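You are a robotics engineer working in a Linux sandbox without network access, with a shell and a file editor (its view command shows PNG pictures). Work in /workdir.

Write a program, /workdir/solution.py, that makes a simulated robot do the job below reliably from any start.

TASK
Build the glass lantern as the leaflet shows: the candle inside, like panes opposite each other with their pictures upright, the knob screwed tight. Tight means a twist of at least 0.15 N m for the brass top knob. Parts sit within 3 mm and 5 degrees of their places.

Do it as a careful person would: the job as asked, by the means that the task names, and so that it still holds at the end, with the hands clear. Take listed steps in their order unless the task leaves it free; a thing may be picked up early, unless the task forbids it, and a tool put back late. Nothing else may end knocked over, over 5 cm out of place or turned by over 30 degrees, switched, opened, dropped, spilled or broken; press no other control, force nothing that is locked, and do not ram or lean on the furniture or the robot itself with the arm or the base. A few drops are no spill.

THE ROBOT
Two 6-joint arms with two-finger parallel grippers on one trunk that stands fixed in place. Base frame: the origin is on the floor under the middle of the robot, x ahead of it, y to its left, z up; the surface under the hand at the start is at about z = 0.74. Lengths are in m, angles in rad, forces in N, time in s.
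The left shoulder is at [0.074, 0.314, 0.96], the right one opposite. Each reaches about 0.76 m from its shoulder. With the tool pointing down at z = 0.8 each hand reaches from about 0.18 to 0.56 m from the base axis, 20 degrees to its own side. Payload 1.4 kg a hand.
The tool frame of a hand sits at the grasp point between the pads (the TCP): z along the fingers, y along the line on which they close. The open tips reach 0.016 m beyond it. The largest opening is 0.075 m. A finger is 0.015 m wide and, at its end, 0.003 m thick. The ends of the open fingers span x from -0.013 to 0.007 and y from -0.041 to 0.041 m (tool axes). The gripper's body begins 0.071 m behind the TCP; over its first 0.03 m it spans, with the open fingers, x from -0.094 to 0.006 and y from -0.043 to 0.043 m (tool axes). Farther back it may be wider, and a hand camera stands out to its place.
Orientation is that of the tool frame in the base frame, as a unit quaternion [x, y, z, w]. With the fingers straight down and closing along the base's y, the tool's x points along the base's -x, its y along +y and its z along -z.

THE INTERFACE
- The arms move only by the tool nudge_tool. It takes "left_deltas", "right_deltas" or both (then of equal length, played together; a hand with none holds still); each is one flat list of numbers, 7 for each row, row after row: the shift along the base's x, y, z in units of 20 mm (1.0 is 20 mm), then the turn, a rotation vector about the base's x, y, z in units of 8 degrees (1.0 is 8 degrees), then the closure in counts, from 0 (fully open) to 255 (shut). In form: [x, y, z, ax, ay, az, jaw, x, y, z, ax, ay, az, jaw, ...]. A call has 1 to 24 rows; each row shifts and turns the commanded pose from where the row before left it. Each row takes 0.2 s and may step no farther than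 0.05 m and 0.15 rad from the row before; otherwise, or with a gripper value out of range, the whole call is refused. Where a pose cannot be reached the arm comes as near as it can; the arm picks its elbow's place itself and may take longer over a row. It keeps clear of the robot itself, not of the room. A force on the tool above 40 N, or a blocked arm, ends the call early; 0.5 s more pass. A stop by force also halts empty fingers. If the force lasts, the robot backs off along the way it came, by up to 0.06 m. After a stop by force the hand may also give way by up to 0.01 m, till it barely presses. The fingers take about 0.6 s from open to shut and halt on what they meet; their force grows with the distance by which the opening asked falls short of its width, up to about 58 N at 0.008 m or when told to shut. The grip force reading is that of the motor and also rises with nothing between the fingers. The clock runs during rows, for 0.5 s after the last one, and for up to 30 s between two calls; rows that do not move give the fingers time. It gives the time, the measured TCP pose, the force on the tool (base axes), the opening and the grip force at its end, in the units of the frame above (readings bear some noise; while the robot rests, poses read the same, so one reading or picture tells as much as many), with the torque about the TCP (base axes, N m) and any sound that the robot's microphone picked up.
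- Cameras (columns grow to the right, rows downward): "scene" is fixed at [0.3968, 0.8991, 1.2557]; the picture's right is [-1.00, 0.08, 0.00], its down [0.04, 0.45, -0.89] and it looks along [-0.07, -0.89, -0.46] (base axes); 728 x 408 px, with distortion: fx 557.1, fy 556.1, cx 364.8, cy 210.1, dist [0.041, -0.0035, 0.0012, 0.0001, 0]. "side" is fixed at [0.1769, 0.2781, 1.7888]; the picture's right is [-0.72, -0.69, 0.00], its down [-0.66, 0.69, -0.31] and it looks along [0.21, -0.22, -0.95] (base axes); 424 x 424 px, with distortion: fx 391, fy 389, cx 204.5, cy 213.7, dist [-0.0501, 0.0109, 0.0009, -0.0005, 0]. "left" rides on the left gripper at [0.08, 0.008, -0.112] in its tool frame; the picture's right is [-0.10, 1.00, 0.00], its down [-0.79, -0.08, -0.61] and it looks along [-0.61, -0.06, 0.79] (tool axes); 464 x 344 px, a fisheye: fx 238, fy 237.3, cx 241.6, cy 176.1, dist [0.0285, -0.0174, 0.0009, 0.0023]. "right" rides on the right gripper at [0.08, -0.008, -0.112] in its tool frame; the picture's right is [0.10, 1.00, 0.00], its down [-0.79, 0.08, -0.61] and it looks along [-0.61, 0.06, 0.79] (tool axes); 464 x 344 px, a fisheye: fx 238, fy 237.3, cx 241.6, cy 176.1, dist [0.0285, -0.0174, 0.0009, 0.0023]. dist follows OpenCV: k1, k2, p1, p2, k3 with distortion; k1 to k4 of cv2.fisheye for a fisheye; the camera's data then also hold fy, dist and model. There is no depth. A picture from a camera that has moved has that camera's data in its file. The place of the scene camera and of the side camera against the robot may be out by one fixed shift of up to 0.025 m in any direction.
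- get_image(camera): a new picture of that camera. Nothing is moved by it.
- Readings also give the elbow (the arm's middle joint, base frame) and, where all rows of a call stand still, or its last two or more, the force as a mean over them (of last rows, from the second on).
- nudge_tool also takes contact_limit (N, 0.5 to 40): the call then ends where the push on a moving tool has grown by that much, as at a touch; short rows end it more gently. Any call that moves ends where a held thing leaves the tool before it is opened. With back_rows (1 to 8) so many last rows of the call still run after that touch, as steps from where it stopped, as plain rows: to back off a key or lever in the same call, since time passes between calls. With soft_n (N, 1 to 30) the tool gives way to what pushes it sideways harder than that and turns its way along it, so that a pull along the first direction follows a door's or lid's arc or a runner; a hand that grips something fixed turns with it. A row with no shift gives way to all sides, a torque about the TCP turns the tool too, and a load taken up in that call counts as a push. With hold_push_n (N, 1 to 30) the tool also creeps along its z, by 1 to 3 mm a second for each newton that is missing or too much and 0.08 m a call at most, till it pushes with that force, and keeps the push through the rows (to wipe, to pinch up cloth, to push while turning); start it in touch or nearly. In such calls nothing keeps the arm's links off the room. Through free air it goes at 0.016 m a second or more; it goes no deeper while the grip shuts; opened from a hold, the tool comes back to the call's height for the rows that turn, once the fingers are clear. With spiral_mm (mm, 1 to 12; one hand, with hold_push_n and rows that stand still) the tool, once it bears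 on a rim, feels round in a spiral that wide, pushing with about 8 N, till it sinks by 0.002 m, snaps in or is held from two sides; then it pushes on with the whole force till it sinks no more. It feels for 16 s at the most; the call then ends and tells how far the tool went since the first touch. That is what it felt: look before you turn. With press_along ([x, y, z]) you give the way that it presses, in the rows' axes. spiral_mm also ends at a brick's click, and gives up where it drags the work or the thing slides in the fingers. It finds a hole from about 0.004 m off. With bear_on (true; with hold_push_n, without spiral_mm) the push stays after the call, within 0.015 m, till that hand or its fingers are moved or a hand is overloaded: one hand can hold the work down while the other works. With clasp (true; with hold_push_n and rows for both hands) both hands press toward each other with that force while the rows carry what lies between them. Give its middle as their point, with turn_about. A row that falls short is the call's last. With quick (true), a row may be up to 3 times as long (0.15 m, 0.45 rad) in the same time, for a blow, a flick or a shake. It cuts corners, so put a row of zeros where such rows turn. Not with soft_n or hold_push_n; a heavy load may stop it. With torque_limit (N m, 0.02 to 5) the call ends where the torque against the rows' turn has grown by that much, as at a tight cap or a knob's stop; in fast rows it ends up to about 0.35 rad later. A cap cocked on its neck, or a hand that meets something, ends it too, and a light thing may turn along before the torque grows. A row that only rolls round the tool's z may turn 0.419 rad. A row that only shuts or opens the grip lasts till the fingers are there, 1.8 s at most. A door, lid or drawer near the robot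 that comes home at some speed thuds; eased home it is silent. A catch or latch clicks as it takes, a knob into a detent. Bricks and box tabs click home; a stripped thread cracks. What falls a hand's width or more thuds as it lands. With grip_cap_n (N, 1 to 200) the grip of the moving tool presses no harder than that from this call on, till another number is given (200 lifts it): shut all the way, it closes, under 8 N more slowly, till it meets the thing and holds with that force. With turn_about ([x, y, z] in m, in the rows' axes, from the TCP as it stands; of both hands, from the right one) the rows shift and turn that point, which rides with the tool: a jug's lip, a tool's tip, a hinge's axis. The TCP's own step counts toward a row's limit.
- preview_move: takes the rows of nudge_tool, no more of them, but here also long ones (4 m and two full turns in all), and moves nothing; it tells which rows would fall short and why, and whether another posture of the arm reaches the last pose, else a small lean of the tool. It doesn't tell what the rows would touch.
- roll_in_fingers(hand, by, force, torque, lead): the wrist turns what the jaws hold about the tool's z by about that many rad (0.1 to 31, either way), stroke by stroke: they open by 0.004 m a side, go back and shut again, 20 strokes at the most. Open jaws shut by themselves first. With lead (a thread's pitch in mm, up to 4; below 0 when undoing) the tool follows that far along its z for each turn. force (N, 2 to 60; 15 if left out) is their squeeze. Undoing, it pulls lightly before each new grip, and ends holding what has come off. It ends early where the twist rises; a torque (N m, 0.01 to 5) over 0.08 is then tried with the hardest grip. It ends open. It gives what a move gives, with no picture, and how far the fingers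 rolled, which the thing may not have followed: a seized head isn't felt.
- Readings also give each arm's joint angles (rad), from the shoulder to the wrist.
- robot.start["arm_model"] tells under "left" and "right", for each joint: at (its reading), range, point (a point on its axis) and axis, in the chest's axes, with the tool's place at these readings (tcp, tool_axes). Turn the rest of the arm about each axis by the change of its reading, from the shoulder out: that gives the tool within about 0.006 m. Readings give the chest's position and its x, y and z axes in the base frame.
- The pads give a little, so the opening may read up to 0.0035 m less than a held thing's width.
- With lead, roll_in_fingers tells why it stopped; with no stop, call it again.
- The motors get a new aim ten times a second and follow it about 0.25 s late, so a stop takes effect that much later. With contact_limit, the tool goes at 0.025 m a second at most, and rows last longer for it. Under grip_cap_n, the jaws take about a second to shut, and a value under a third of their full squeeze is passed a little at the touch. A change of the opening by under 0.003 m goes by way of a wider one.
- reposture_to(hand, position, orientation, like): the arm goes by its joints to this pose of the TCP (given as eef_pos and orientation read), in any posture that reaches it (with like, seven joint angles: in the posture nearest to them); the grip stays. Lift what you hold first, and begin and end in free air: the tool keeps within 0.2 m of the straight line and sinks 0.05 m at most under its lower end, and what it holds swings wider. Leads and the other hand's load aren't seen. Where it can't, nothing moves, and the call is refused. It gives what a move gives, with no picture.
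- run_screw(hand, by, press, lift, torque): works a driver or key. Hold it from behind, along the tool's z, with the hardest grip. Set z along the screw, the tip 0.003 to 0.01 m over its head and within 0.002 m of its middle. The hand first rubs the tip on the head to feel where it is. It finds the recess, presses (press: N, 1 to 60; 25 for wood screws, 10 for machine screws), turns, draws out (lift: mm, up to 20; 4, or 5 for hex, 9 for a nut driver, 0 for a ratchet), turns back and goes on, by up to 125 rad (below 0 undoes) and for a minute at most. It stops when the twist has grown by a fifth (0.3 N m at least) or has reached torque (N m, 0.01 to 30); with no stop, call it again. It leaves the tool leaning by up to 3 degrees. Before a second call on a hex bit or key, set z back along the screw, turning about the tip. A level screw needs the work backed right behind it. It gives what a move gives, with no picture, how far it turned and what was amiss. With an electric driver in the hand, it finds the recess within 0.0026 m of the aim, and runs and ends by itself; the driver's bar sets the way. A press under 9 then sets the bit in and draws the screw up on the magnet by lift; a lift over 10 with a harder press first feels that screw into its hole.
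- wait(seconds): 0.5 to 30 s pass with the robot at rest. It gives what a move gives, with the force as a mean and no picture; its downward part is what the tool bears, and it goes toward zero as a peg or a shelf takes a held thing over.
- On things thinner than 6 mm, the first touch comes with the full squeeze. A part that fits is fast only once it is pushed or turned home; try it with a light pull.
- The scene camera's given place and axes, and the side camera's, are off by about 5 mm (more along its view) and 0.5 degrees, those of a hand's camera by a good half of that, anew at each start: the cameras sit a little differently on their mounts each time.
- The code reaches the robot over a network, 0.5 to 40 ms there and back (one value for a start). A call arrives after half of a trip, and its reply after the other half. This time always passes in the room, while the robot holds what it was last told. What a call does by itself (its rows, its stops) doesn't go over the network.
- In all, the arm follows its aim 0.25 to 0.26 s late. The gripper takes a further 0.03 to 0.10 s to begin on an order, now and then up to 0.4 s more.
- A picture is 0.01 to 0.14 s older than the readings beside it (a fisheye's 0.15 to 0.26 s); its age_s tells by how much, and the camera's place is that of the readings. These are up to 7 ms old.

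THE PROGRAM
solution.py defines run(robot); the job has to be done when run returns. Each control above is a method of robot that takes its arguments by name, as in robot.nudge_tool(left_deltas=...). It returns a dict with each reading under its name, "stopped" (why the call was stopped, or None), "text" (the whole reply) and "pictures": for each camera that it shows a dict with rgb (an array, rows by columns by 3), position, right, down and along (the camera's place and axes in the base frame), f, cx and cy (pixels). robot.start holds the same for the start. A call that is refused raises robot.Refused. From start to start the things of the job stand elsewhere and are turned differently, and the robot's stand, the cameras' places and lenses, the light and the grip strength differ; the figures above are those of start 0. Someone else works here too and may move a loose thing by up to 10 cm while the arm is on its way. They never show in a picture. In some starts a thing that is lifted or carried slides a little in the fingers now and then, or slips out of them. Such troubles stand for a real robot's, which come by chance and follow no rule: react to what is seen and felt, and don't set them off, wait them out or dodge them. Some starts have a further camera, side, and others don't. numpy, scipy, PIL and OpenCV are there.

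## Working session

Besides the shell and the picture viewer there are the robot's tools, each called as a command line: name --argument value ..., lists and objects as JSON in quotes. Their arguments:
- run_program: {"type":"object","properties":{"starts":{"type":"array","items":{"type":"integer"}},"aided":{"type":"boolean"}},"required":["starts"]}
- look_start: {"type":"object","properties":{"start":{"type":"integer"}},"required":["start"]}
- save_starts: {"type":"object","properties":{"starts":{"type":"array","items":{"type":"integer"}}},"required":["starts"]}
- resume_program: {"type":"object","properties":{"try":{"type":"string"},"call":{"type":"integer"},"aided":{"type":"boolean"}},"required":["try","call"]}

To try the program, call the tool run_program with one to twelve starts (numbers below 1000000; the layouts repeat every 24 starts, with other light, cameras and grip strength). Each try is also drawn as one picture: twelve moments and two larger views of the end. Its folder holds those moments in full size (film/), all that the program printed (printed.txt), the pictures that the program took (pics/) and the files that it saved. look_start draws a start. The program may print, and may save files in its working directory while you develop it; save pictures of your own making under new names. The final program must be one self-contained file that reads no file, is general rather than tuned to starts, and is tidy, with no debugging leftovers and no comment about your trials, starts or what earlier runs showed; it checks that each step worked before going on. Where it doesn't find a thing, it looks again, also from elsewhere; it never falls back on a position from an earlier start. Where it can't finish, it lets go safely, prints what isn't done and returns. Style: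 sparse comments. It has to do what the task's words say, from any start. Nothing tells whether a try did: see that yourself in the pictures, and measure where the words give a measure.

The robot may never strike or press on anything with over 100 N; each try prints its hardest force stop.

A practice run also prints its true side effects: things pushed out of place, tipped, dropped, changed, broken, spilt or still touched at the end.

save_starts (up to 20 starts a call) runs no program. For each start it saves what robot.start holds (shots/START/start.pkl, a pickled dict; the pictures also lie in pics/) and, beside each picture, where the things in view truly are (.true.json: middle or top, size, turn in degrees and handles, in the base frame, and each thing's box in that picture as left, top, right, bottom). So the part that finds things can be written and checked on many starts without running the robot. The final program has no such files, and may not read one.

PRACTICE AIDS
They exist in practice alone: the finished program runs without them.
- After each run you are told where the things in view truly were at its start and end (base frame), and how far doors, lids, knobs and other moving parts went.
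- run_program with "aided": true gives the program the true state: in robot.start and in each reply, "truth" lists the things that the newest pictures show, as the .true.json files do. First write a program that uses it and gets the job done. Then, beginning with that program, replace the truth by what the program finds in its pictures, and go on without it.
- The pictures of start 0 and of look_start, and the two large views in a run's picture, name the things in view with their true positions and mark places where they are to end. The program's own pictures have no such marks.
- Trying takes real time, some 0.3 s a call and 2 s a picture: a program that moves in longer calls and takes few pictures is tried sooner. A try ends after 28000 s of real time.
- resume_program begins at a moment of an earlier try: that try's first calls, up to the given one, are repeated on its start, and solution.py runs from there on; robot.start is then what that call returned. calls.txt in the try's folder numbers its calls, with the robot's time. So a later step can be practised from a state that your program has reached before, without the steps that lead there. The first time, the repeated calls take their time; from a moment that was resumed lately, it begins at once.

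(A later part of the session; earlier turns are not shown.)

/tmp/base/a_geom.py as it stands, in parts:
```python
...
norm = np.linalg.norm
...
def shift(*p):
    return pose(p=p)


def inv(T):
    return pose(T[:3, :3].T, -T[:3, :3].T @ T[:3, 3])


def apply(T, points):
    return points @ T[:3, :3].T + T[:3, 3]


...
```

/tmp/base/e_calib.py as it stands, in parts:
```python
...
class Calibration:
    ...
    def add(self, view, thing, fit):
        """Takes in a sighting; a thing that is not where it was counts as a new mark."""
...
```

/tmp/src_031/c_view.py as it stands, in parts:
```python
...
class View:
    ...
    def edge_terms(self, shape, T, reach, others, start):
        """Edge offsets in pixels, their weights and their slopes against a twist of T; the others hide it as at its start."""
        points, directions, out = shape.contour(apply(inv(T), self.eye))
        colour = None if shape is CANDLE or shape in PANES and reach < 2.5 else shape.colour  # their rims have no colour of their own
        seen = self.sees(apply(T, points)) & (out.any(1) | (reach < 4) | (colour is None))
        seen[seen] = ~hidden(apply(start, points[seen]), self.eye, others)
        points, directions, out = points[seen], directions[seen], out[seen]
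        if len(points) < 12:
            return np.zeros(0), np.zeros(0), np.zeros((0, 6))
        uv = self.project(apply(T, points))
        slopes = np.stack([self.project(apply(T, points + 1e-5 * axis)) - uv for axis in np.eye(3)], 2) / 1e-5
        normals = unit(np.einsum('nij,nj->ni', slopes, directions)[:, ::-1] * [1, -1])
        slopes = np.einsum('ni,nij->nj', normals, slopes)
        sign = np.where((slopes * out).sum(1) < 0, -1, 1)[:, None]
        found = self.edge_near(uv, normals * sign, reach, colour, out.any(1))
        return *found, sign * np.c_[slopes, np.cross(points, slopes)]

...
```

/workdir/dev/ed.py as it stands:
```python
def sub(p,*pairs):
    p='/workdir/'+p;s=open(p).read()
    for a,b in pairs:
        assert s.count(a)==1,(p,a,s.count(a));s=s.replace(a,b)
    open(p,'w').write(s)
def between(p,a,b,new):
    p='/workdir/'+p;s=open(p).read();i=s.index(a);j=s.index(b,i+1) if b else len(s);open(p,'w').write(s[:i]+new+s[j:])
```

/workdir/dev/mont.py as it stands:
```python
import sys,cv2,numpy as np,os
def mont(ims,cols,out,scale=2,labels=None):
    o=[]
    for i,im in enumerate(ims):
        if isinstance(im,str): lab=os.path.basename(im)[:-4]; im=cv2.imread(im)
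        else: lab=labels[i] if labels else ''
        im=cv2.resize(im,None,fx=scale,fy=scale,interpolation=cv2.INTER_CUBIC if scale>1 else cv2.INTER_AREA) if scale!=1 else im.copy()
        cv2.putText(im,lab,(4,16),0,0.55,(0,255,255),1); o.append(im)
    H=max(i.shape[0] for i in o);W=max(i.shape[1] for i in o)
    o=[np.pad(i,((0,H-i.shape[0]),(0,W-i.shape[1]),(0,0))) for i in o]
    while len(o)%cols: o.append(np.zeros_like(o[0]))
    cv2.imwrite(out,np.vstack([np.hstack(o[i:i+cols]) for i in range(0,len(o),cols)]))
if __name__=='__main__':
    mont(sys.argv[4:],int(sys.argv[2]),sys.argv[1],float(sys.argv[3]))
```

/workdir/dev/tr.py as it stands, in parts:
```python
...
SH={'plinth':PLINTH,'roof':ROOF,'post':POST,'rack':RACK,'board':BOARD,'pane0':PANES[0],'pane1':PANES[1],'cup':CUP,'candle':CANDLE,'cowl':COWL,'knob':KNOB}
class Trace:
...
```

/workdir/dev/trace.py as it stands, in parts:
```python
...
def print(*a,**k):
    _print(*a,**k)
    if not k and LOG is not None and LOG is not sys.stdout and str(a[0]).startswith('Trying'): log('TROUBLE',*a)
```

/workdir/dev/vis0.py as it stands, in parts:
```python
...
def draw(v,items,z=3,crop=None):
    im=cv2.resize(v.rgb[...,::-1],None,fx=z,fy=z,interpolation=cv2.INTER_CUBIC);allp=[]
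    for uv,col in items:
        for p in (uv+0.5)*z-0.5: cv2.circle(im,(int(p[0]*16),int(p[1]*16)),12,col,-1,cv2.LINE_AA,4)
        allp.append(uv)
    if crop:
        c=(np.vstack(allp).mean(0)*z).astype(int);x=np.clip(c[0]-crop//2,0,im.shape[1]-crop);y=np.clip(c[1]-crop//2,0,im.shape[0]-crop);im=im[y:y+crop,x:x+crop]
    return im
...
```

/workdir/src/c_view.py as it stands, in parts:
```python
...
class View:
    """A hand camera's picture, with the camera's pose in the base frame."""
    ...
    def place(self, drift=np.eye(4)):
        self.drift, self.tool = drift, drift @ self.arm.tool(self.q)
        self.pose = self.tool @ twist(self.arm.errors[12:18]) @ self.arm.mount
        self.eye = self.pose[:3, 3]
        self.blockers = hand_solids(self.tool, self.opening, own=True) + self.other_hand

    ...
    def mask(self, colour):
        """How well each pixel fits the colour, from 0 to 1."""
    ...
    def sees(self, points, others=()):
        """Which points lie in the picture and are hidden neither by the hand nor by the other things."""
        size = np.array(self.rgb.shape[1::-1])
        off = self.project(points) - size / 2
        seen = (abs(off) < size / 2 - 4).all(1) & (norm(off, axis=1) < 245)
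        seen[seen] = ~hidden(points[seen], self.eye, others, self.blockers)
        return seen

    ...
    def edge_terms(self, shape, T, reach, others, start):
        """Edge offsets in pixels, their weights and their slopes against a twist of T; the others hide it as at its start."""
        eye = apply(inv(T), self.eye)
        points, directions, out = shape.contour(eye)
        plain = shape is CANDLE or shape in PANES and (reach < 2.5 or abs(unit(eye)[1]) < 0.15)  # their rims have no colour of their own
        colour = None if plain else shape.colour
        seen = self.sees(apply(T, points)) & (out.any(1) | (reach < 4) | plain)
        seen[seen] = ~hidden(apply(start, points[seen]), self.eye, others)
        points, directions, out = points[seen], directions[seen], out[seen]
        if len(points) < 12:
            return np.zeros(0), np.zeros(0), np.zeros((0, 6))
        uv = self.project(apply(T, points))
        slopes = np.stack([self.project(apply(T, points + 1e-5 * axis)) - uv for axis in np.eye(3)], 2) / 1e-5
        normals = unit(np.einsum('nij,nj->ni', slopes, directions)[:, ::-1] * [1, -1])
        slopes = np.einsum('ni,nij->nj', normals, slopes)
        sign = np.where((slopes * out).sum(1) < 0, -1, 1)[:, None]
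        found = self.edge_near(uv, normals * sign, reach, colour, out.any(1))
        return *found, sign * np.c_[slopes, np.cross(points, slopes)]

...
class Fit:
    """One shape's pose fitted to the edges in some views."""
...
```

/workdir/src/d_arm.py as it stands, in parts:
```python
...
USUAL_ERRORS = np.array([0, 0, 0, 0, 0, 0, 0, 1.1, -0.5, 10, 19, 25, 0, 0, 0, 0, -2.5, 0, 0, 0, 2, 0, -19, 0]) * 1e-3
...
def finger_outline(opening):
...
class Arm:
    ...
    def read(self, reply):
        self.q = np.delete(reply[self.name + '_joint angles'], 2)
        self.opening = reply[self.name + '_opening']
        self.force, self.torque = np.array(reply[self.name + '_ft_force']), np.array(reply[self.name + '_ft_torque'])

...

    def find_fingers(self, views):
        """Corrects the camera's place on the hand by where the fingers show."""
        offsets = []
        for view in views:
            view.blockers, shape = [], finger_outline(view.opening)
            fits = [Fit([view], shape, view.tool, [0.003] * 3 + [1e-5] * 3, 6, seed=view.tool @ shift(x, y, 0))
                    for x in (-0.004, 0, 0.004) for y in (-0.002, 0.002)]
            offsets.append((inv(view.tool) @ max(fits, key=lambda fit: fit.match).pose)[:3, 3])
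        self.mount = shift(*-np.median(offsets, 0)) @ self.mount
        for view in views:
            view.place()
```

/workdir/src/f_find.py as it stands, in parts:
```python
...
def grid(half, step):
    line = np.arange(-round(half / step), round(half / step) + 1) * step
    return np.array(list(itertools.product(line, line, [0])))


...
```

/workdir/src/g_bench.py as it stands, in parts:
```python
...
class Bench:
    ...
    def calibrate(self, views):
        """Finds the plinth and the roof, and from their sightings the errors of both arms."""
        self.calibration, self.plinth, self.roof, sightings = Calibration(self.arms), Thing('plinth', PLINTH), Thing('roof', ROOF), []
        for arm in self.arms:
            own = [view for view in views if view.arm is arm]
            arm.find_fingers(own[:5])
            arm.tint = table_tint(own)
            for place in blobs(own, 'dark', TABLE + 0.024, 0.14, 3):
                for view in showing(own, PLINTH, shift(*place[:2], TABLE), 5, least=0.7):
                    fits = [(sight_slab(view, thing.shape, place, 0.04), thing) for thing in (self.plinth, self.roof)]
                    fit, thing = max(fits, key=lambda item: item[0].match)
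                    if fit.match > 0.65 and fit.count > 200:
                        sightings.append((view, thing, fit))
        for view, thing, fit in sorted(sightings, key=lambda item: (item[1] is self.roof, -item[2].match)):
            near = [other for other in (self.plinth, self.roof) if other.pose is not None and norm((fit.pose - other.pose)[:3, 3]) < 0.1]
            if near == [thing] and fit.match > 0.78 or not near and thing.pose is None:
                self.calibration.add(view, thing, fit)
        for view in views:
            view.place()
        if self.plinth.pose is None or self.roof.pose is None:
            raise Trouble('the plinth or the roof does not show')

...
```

View /workdir/v/a.png

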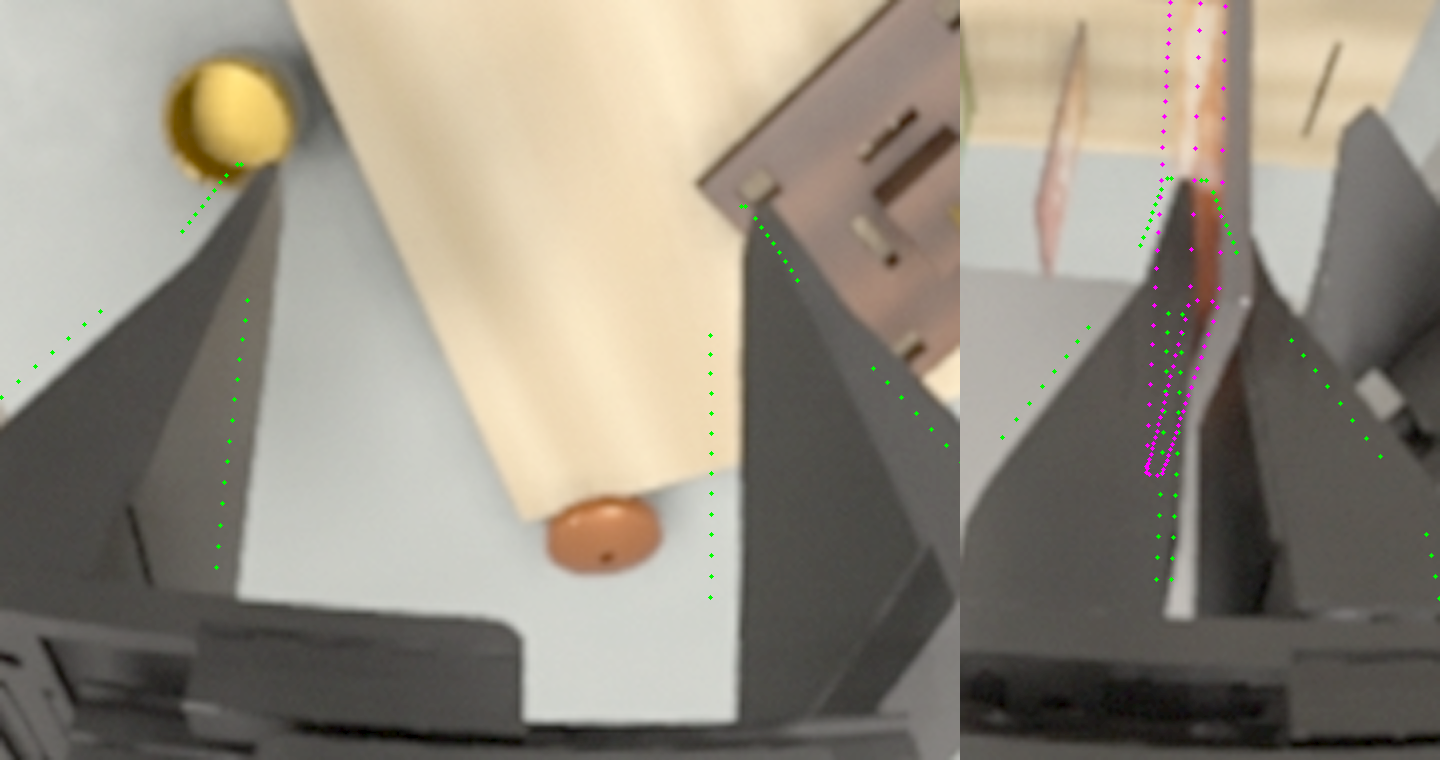

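```bash
cd /workdir; export OMP_NUM_THREADS=1; cat dev/lib.py | head -30; cat > dev/fingers.py <<'E'
import sys,time
sys.argv=['x'];exec(open('/workdir/dev/tr.py').read())
np.set_printoptions(precision=1,suppress=True,linewidth=200)
def old(views):
    offsets=[];M=[]
    for view in views[:5]:
        view.blockers, shape = [], finger_outline(view.opening)
        fits = [Fit([view], shape, view.tool, [0.003] * 3 + [1e-5] * 3, 6, seed=view.tool @ shift(x, y, 0)) for x in (-0.004, 0, 0.004) for y in (-0.002, 0.002)]
        f=max(fits, key=lambda fit: fit.match);offsets.append((inv(view.tool) @ f.pose)[:3, 3]);M.append(f.match)
    return np.median(offsets,0),np.median(M)
def new(views):
    v=views[0];rgb=np.percentile([w.rgb for w in views],70,axis=0).astype(np.uint8)
    view=View(dict(rgb=rgb,f=v.focal[0],fy=v.focal[1],cx=v.centre[0],cy=v.centre[1],dist=v.dist[:-1][::-1]),v.arm)
    view.blockers, shape = [], finger_outline(view.opening)
    fits = [Fit([view], shape, view.tool, [0.003] * 3 + [1e-5] * 3, 5, seed=view.tool @ shift(*s)) for s in grid(0.008,0.004)]
    fits.sort(key=lambda f:-f.match);o=[(inv(view.tool) @ f.pose)[:3, 3] for f in fits]
    second=max([f.match for f,p in zip(fits,o) if norm((p-o[0])[:2])>.0015]+[0])
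    return o[0],fits[0].match,second,sum(norm(p-o[0])<.001 for p in o)
seen=set()
for d in sorted(glob.glob('/workdir/runs/0[2-9]*'))[::-1]:
    s=d.split('start')[1]
    if s in seen or not os.path.exists(d+'/trace.pkl'): continue
    try: t=Trace(os.path.basename(d))
    except Exception as e: continue
    if min(t.V)>5: continue
    seen.add(s)
    for side in (1,-1):
        C=[c for c in sorted(t.V) if t.V[c]['side']==side and np.allclose(t.V[c]['errors'],USUAL_ERRORS)]
        if len(C)<4: continue
        V=[t.view(c) for c in C];a,m=old(V);b,n,n2,k=new(V)
        last=t.V[max(c for c in t.V if t.V[c]['side']==side)]['errors'][12:18]
        print(s,side,len(C),a*1e3,'%.2f'%m,'|',b*1e3,'%.2f %.2f %d'%(n,n2,k),last*1e3,'<<<'*int(norm(a-b)>.001),flush=True)
E
timeout 570 python dev/fingers.py
```

```text
import sys,glob,pickle,time
sys.path.insert(0,'/workdir/dev')
from mont import mont
for f in sorted(glob.glob('/workdir/src/*.py')): exec(compile(open(f).read(),f,'exec'))
np.set_printoptions(precision=2,suppress=True,linewidth=200)
def draw(v,items,z=2,box=None):
    im=cv2.resize(v.rgb[...,::-1],None,fx=z,fy=z,interpolation=cv2.INTER_CUBIC);allp=[np.zeros((0,2))]
    for it in items:
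        sh,T=it[:2];col=it[2] if len(it)>2 else (0,255,0)
        P=apply(T,sh.contour(apply(inv(T),v.eye))[0]);uv=v.project(P[v.sees(P,it[3] if len(it)>3 else ())]);allp.append(uv)
        for p in (uv+0.5)*z-0.5: cv2.circle(im,(int(p[0]*16),int(p[1]*16)),10,col,-1,cv2.LINE_AA,4)
    if box:
        allp=np.vstack(allp);c=(allp.mean(0)*z).astype(int) if len(allp) else np.array([box,box]);x=np.clip(c[0]-box//2,0,im.shape[1]-box);y=np.clip(c[1]-box//2,0,im.shape[0]-box);im=im[y:y+box,x:x+box]
    return im
def pics(run):
    """(hand, picture, opening, truth, tag) of a run, old or new log format"""
    L=pickle.load(open(f'/workdir/runs/{run}/log.pkl','rb'));out=[]
    if len(L[0])==2:
        last=L[0][1]
        for e in L:
            if e[0]=='move': last=e[1]
            if e[0]=='pic' and e[2] in('left','right'): out.append((e[2],e[1]['pictures'][e[2]],last[e[2]+'_opening'],e[1].get('truth'),e[3]))
        return out,L[0][1]
    last=L[0][2]
    for n,k,r in L:
        if 'left_opening' in r: last=r
        if n=='get_image' and k['camera'] in('left','right'): h=k['camera'];out.append((h,r['pictures'][h],last[h+'_opening'],r.get('truth'),''))
    return out,L[0][2]
def pfit(vs,Ts,make,p,sched=(3,2,2,1.5,1,1,1),prior=0.003,spread=(.01,)*3+(.1,)*3,T0=None):
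    """shape parameters, with one pose for each group of views"""Traceback (most recent call last):
  File "/workdir/dev/fingers.py", line 22, in <module>
    if s in seen or not os.path.exists(d+'/trace.pkl'): continue
                        ^^
NameError: name 'os' is not defined. Did you mean: 's'? Or did you forget to import 'os'?
```

```bash
cd /workdir; export OMP_NUM_THREADS=1; sed -i 's/^import sys,time/import sys,time,os/' dev/fingers.py; timeout 570 python dev/fingers.py > /tmp/fingers.txt; wc -l /tmp/fingers.txt; head -40 /tmp/fingers.txt; echo; grep '<<<' /tmp/fingers.txt
```

```text
24 /tmp/fingers.txt
95 1 8 [-1.6  2.   3.3] 0.52 | [-1.5  2.   3.4] 0.62 0.00 25 [-1.  -0.5  0.6 -2.7 -3.2  9.7] 
95 -1 8 [-0.4 -2.6  1.9] 0.95 | [-0.4 -2.6  1.9] 0.96 0.00 25 [ 0.  -0.2  0.  -3.  -5.9  6. ] 
94 1 8 [ 1.6 -1.  -2.6] 0.87 | [ 1.5 -1.  -2.5] 0.89 0.00 25 [ 0.1  0.2 -0.1 -3.3 -6.1 -3.3] 
94 -1 8 [ 4.1 -0.8 -3.3] 0.92 | [2.  0.6 0.2] 0.65 0.00 25 [-0.2 -0.1  0.  -0.1 -2.1  2.7] <<<
88 1 8 [ 2.4  1.6 -2.7] 0.89 | [ 2.4  1.6 -2.7] 0.91 0.00 25 [ 0.3  0.2 -0.1  2.3  0.7  2.9] 
88 -1 8 [-0.2  0.1  2.3] 0.26 | [ 0.6  0.2 -2.3] 0.29 0.00 25 [ 0.3 -1.8  0.1  2.6 -1.1 20.3] <<<
85 1 8 [-2.8  0.9  1.3] 0.93 | [-2.8  0.9  1.4] 0.95 0.00 25 [ 1.  -0.1 -0.5  3.1 -1.3  3.2] 
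85 -1 8 [ 1.5  0.6 -1.1] 0.87 | [ 1.5  0.5 -1.2] 0.88 0.00 25 [-0.  -0.3  0.2  0.4 -1.4 -2.9] 
84 1 8 [-0.3  1.5 -2.7] 0.94 | [-0.1  1.4 -2.9] 0.82 0.00 25 [ 0.3  0.   0.3 -2.4 -1.6 -2.6] 
84 -1 8 [ 3.2 -1.3 -4.5] 0.89 | [ 3.2 -1.3 -4.5] 0.93 0.00 25 [ 0.1  0.3  0.1  0.1 -4.8 -2.1] 
82 1 8 [ 0.7 -1.9 -1.3] 0.88 | [ 0.7 -1.9 -1.2] 0.92 0.00 25 [ 0.5  0.4 -0.2 -0.8  0.   2.5] 
82 -1 8 [-1.  -3.2  0.4] 0.71 | [-1.  -2.2  5.6] 0.51 0.00 25 [ 0.7 -0.1 -0.1  0.2  2.8 -3.3] <<<
79 1 8 [-0.1  2.5  0.9] 0.58 | [-1.1  2.1  3.1] 0.54 0.00 25 [ 0.9 -0.4  0.3  1.3 -3.   7.4] <<<
79 -1 8 [ 1.2 -0.1 -1.8] 0.89 | [ 1.2 -0.1 -1.8] 0.92 0.00 25 [ 0.3 -0.  -0.   1.   0.9 -0.3] 
78 1 8 [-0.3 -0.5  0. ] 0.74 | [-0.4 -0.4  0.5] 0.75 0.00 25 [-0.2  0.2  0.4  0.6 -1.3 -1.9] 
78 -1 8 [-0.8 -0.   3.9] 0.89 | [-0.8 -0.   3.9] 0.93 0.00 25 [ 0.5 -0.1 -0.   1.6 -1.9 -1. ] 
77 1 8 [-0.2  1.6 -0. ] 0.78 | [-0.1  1.7 -0.2] 0.73 0.00 25 [-0.5  0.1  0.3 -0.3 -2.8  1.3] 
77 -1 8 [ 2.4 -1.1  2.5] 0.89 | [ 2.5 -1.1  2.6] 0.92 0.00 25 [ 0.2  0.2  0.1  1.  -4.2 -3.4] 
76 1 8 [ 1.8  1.1 -1.6] 0.90 | [ 1.8  1.1 -1.5] 0.93 0.00 25 [ 0.4  0.3  0.1 -0.4 -4.8 -7.8] 
76 -1 8 [0.5 0.7 5.2] 0.49 | [0.7 0.6 4.8] 0.53 0.00 25 [ -2.1   0.9   0.9  -1.5 -12.2  -9.4] 
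74 1 8 [-0.2 -1.   3.9] 0.50 | [ 2.6 -2.  -0. ] 0.59 0.00 25 [-1.8  1.2  0.7 -6.1 -3.5 -9.5] <<<
74 -1 8 [-2.9  0.1  5.9] 0.91 | [-2.9  0.1  5.9] 0.91 0.00 25 [ 0.1 -0.2 -0.1 -1.8 -3.5 -2.8] 
73 1 8 [0.2 1.  0. ] 0.87 | [0.3 1.  0. ] 0.91 0.00 25 [ 0.   0.3  0.1 -1.5 -6.  -5.2] 
73 -1 8 [1.7 0.  1.6] 0.88 | [1.8 0.  1.6] 0.91 0.00 25 [ 0.  -0.   0.1  2.5 -7.   0.3] 

94 -1 8 [ 4.1 -0.8 -3.3] 0.92 | [2.  0.6 0.2] 0.65 0.00 25 [-0.2 -0.1  0.  -0.1 -2.1  2.7] <<<
88 -1 8 [-0.2  0.1  2.3] 0.26 | [ 0.6  0.2 -2.3] 0.29 0.00 25 [ 0.3 -1.8  0.1  2.6 -1.1 20.3] <<<
82 -1 8 [-1.  -3.2  0.4] 0.71 | [-1.  -2.2  5.6] 0.51 0.00 25 [ 0.7 -0.1 -0.1  0.2  2.8 -3.3] <<<
79 1 8 [-0.1  2.5  0.9] 0.58 | [-1.1  2.1  3.1] 0.54 0.00 25 [ 0.9 -0.4  0.3  1.3 -3.   7.4] <<<
74 1 8 [-0.2 -1.   3.9] 0.50 | [ 2.6 -2.  -0. ] 0.59 0.00 25 [-1.8  1.2  0.7 -6.1 -3.5 -9.5] <<<Traceback (most recent call last):
  File "/workdir/dev/fingers.py", line 25, in <module>
    if min(t.V)>5: continue
       ~~~^^^^^
ValueError: min() iterable argument is empty
```

```bash
cd /workdir; export OMP_NUM_THREADS=1; python - <<'E'
exec(open('/workdir/dev/ed.py').read())
sub('src/c_view.py',("seen = self.sees(apply(T, points)) & (out.any(1) | (reach < 4) | plain)","seen = self.sees(apply(T, points)) & (out.any(1) | (reach < 4) | (colour is None))"))
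sub('dev/fingers.py',("if min(t.V)>5","if not t.V or min(t.V)>5"))
E
timeout 570 python dev/fingers.py > /tmp/fingers.txt; wc -l /tmp/fingers.txt; head -24 /tmp/fingers.txt; echo; grep '<<<' /tmp/fingers.txt; sort -k1,1 /tmp/fingers.txt | awk -F'|' '{print $2}' | sed 's/.*\] \(0\.[0-9]* 0\.[0-9]* [0-9]*\) .*/\1/' | sort | head
```

```text
76 /tmp/fingers.txt
95 1 8 [ 0.5  3.2 -0. ] 0.90 | [ 0.5  3.1 -0. ] 0.93 0.59 6 [-1.  -0.5  0.6 -2.7 -3.2  9.7] 
95 -1 8 [-0.4 -2.6  1.9] 0.95 | [-0.4 -2.6  1.9] 0.96 0.58 6 [ 0.  -0.2  0.  -3.  -5.9  6. ] 
94 1 8 [ 1.6 -1.  -2.6] 0.87 | [ 1.5 -1.  -2.5] 0.89 0.64 5 [ 0.1  0.2 -0.1 -3.3 -6.1 -3.3] 
94 -1 8 [ 4.1 -0.8 -3.3] 0.92 | [ 4.1 -0.8 -3.4] 0.91 0.59 4 [-0.2 -0.1  0.  -0.1 -2.1  2.7] 
88 1 8 [ 2.4  1.6 -2.7] 0.89 | [ 2.4  1.6 -2.8] 0.91 0.62 4 [ 0.3  0.2 -0.1  2.3  0.7  2.9] 
88 -1 8 [1.  4.4 0.7] 0.88 | [0.9 4.4 0.7] 0.92 0.58 4 [ 0.3 -1.8  0.1  2.6 -1.1 20.3] 
85 1 8 [-2.8  0.9  1.3] 0.93 | [-2.8  0.9  1.4] 0.95 0.66 6 [ 1.  -0.1 -0.5  3.1 -1.3  3.2] 
85 -1 8 [ 1.5  0.6 -1.1] 0.87 | [ 1.5  0.5 -1.2] 0.88 0.65 3 [-0.  -0.3  0.2  0.4 -1.4 -2.9] 
84 1 8 [-0.3  1.5 -2.7] 0.94 | [-0.2  1.5 -2.8] 0.92 0.80 4 [ 0.3  0.   0.3 -2.4 -1.6 -2.6] 
84 -1 8 [ 3.2 -1.3 -4.5] 0.90 | [ 3.2 -1.3 -4.4] 0.93 0.57 6 [ 0.1  0.3  0.1  0.1 -4.8 -2.1] 
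82 1 8 [ 0.7 -1.9 -1.3] 0.89 | [ 0.7 -1.9 -1.2] 0.92 0.62 7 [ 0.5  0.4 -0.2 -0.8  0.   2.5] 
82 -1 8 [-1.  -3.4  0.1] 0.88 | [-0.9 -3.4  0.2] 0.90 0.64 4 [ 0.7 -0.1 -0.1  0.2  2.8 -3.3] 
79 1 8 [-1.   3.5 -0.5] 0.90 | [-1.   3.5 -0.6] 0.90 0.73 5 [ 0.9 -0.4  0.3  1.3 -3.   7.4] 
79 -1 8 [ 1.2 -0.1 -1.8] 0.89 | [ 1.2 -0.1 -1.8] 0.92 0.61 6 [ 0.3 -0.  -0.   1.   0.9 -0.3] 
78 1 8 [ 0.4 -1.  -4.2] 0.90 | [ 0.3 -1.  -4.1] 0.94 0.73 4 [-0.2  0.2  0.4  0.6 -1.3 -1.9] 
78 -1 8 [-0.8 -0.   3.9] 0.90 | [-0.8 -0.   3.9] 0.94 0.59 6 [ 0.5 -0.1 -0.   1.6 -1.9 -1. ] 
77 1 8 [ 1.6  2.8 -2.9] 0.88 | [ 1.6  2.8 -2.9] 0.93 0.64 6 [-0.5  0.1  0.3 -0.3 -2.8  1.3] 
77 -1 8 [ 2.4 -1.1  2.6] 0.88 | [ 2.5 -1.1  2.6] 0.92 0.58 6 [ 0.2  0.2  0.1  1.  -4.2 -3.4] 
76 1 8 [ 1.8  1.1 -1.6] 0.90 | [ 1.8  1.1 -1.5] 0.93 0.55 6 [ 0.4  0.3  0.1 -0.4 -4.8 -7.8] 
76 -1 8 [ 5.2 -2.1 -3.3] 0.89 | [ 5.2 -2.1 -3.3] 0.92 0.53 5 [ -2.1   0.9   0.9  -1.5 -12.2  -9.4] 
74 1 8 [ 3.8 -2.2 -3.7] 0.78 | [ 3.8 -2.3 -3.6] 0.80 0.54 5 [-1.8  1.2  0.7 -6.1 -3.5 -9.5] 
74 -1 8 [-2.9  0.1  5.9] 0.91 | [-2.9  0.1  5.9] 0.91 0.74 7 [ 0.1 -0.2 -0.1 -1.8 -3.5 -2.8] 
73 1 8 [0.2 1.  0. ] 0.88 | [0.3 1.  0. ] 0.91 0.56 7 [ 0.   0.3  0.1 -1.5 -6.  -5.2] 
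73 -1 8 [1.7 0.  1.6] 0.89 | [1.7 0.  1.6] 0.92 0.74 5 [ 0.  -0.   0.1  2.5 -7.   0.3] 

0.80 0.54 5
0.82 0.57 2
0.82 0.68 5
0.83 0.59 5
0.84 0.61 4
0.86 0.56 4
0.86 0.62 6
0.87 0.61 5
0.88 0.57 5
0.88 0.58 6
```

```bash
cd /workdir; export OMP_NUM_THREADS=1; python - <<'E'
exec(open('/workdir/dev/ed.py').read())
between('src/d_arm.py','    def find_fingers(self, views):',None,'''    def find_fingers(self, views):
        """Corrects the camera's place on the hand by where the fingers show, with the changing background evened out."""
        blended = View(dict(self.lens, rgb=np.percentile([view.rgb for view in views], 70, axis=0).astype(np.uint8)), self)
        blended.blockers, shape, tool = [], finger_outline(views[0].opening), blended.tool
        fits = [Fit([blended], shape, tool, [0.003] * 3 + [1e-5] * 3, 5, seed=tool @ shift(*seed)) for seed in grid(0.009, 0.003)]
        self.mount = shift(*-(inv(tool) @ max(fits, key=lambda fit: fit.match).pose)[:3, 3]) @ self.mount
        for view in views:
            view.place()
''')
sub('src/g_bench.py',("arm.find_fingers(own[:5])","arm.find_fingers(own)"))
E
W=200 dev/lg.sh 041_start94 | awk '$1>=165' | head -40; cat runs/041_start94/printed.txt | head; python - <<'E'
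import sys
sys.argv=['x'];exec(open('/workdir/dev/tr.py').read())
t=Trace('041_start94');last={}
for c in sorted(t.V):
    s=[(x['name'][:10],x['centre'],x['tilt'],x.get('turn')) for x in t.V[c]['truth'] if 'post' in x['name'] or 'pane' in x['name']]
    new=[x for x in s if str(x) not in last]
    if new: print(c,new)
    for x in s: last[str(x)]=1
E
```

```text
165   work 91 off[-1.5 0.0 2.1][0.1 0.1 -0.1] rel[-0.2 -0.5 1.1] t0 m91 n32 g[-2.4 -0.1 38.3][-0.0 0.2 -0.0]
166     slide [-0.7 1.0 1.2][0.4 0.0 -0.1] aim z -1.0 F [1.6 0.6 2.4]
167   work 92 off[-1.4 0.4 1.4][0.3 0.1 -0.1] rel[-0.1 -0.2 0.4] t0 m92 n32 g[-2.4 -0.1 38.3][-0.0 0.2 -0.0]
167  inserted [-1.4 0.4 1.4][0.3 0.1 -0.1] F [1.6 0.6 2.4]
170   work 93 err[0.8 0.2 -0.0] t0/0
170   misfit candle m0.96 n54 [0.4 0.0 -0.5][-0.8 -0.9 -0.0] true [-0.9 1.1 0.0] t0
170 STEP 3 done; resume at call 169 clock 293 cpu 1
170  pick post left cost 0.58 pitch -0 lean 0
174   resight post False m0.07 f0.04 n116 err[3.7 -72.1 -0.3] t0/0 0.1s
174 TROUBLE Trying again: the post is not where it was.
180   resight post False m0.06 f0.00 n286 err[3.7 -72.1 -0.3] t0/0 0.1s
180   locate post True 3 err[5.4 3.1 -48.8] t89/0 0.5s
185   resight post False m0.39 f0.50 n225 err[5.4 3.1 -48.8] t89/0 0.2s
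200   resight post False m0.05 f0.02 n456 err[-12.3 -72.1 -0.3] t0/14 0.2s
200   locate post True 10 err[9.2 -1.0 -37.1] t92/0 2.7s
203   resight post False m0.33 f0.20 n166 err[9.2 -1.0 -37.1] t92/0 0.1s
220   resight post False m0.05 f0.02 n456 err[-12.3 -72.1 -0.3] t0/14 0.2s
220   locate post False 18 err[-12.3 -72.1 -0.3] t0/14 2.2s
235   resight post False m0.05 f0.02 n456 err[-12.3 -72.1 -0.3] t0/14 0.2s
235   locate post False 25 err[-12.3 -72.1 -0.3] t0/14 3.0s
250   resight post False m0.05 f0.02 n456 err[-12.3 -72.1 -0.3] t0/14 0.2s
250   locate post False 32 err[-12.3 -72.1 -0.3] t0/14 2.8s
250 TROUBLE Trying again: the post cannot be found.
257   resight post False m0.04 f0.01 n287 err[-12.3 -72.1 -0.3] t0/14 0.1s
257   locate post True 3 err[1.7 2.7 -54.2] t91/0 0.9s
262   resight post False m0.34 f0.43 n241 err[1.7 2.7 -54.2] t91/0 0.2s
278   resight post False m0.04 f0.00 n427 err[-12.3 -72.1 -0.3] t0/14 0.2s
278   locate post True 11 err[1.2 2.2 -44.3] t86/0 2.1s
283   resight post True m0.46 f0.63 n357 err[-1.0 2.9 -48.1] t87/0 0.2s
283 TROUBLE Trying again: there is no way to carry the post.
283 TROUBLE Trying again: there is no way to carry the post.
283 TROUBLE Trying again: there is no way to carry the post.
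285 END the post and all steps after it, as there is no way to carry the post
Trying again: the post is not where it was.
Trying again: the post cannot be found.
Trying again: there is no way to carry the post.
Trying again: there is no way to carry the post.
Trying again: there is no way to carry the post.
FAILED 4 the post and all steps after it, as there is no way to carry the post
3 [('grooved po', [0.397, 0.351, 0.818], 0, None), ('grooved po', [0.461, 0.353, 0.818], 0, None), ('grooved po', [0.525, 0.354, 0.818], 0, None), ('grooved po', [0.589, 0.356, 0.818], 0, None), ('sand dolla', [0.462, 0.473, 0.805], 3, None), ('starfish p', [0.398, 0.471, 0.805], 3, None), ('starfish p', [0.525, 0.474, 0.805], 3, None), ('sand dolla', [0.589, 0.476, 0.805], 3, None), ('pane board', [0.491, 0.434, 0.749], 0, None)]
188 [('grooved po', [0.413, 0.351, 0.818], 14, None), ('starfish p', [0.526, 0.474, 0.805], 3, None), ('sand dolla', [0.59, 0.476, 0.805], 3, None)]
```

```bash
cd /workdir; export OMP_NUM_THREADS=1; cat > /tmp/z.py <<'E'
import sys
sys.argv=['x'];exec(open('/workdir/dev/tr.py').read())
t=Trace('041_start94');ims=[]
C=sorted(t.V)[:8];later=t.V[sorted(t.V)[17]]
for c in C:
    t.V[c]['errors']=t.V[174]['errors'];t.V[c]['mount']=t.V[174]['mount'];t.V[c]['tint']=t.V[174]['tint']
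    v=t.view(c);ims.append(draw(v,[(SH[k],T) for n,k,T in later['things'] if n in('rack','post','pane','board')],1))
for c in C[:4]:
    v=t.view(c);ims.append(cv2.cvtColor((v.mask('board')*255).astype(np.uint8),cv2.COLOR_GRAY2BGR))
mont(ims,4,'/workdir/v/a.png',1,[str(c) for c in C+C[:4]])
print([(n,T[:3,3]) for n,k,T in later['things'] if n in('rack','board')])
E
python /tmp/z.py
```

```text
[('rack', array([0.49, 0.36, 0.74])), ('board', array([ 0.5 , -0.18,  0.74]))]
```

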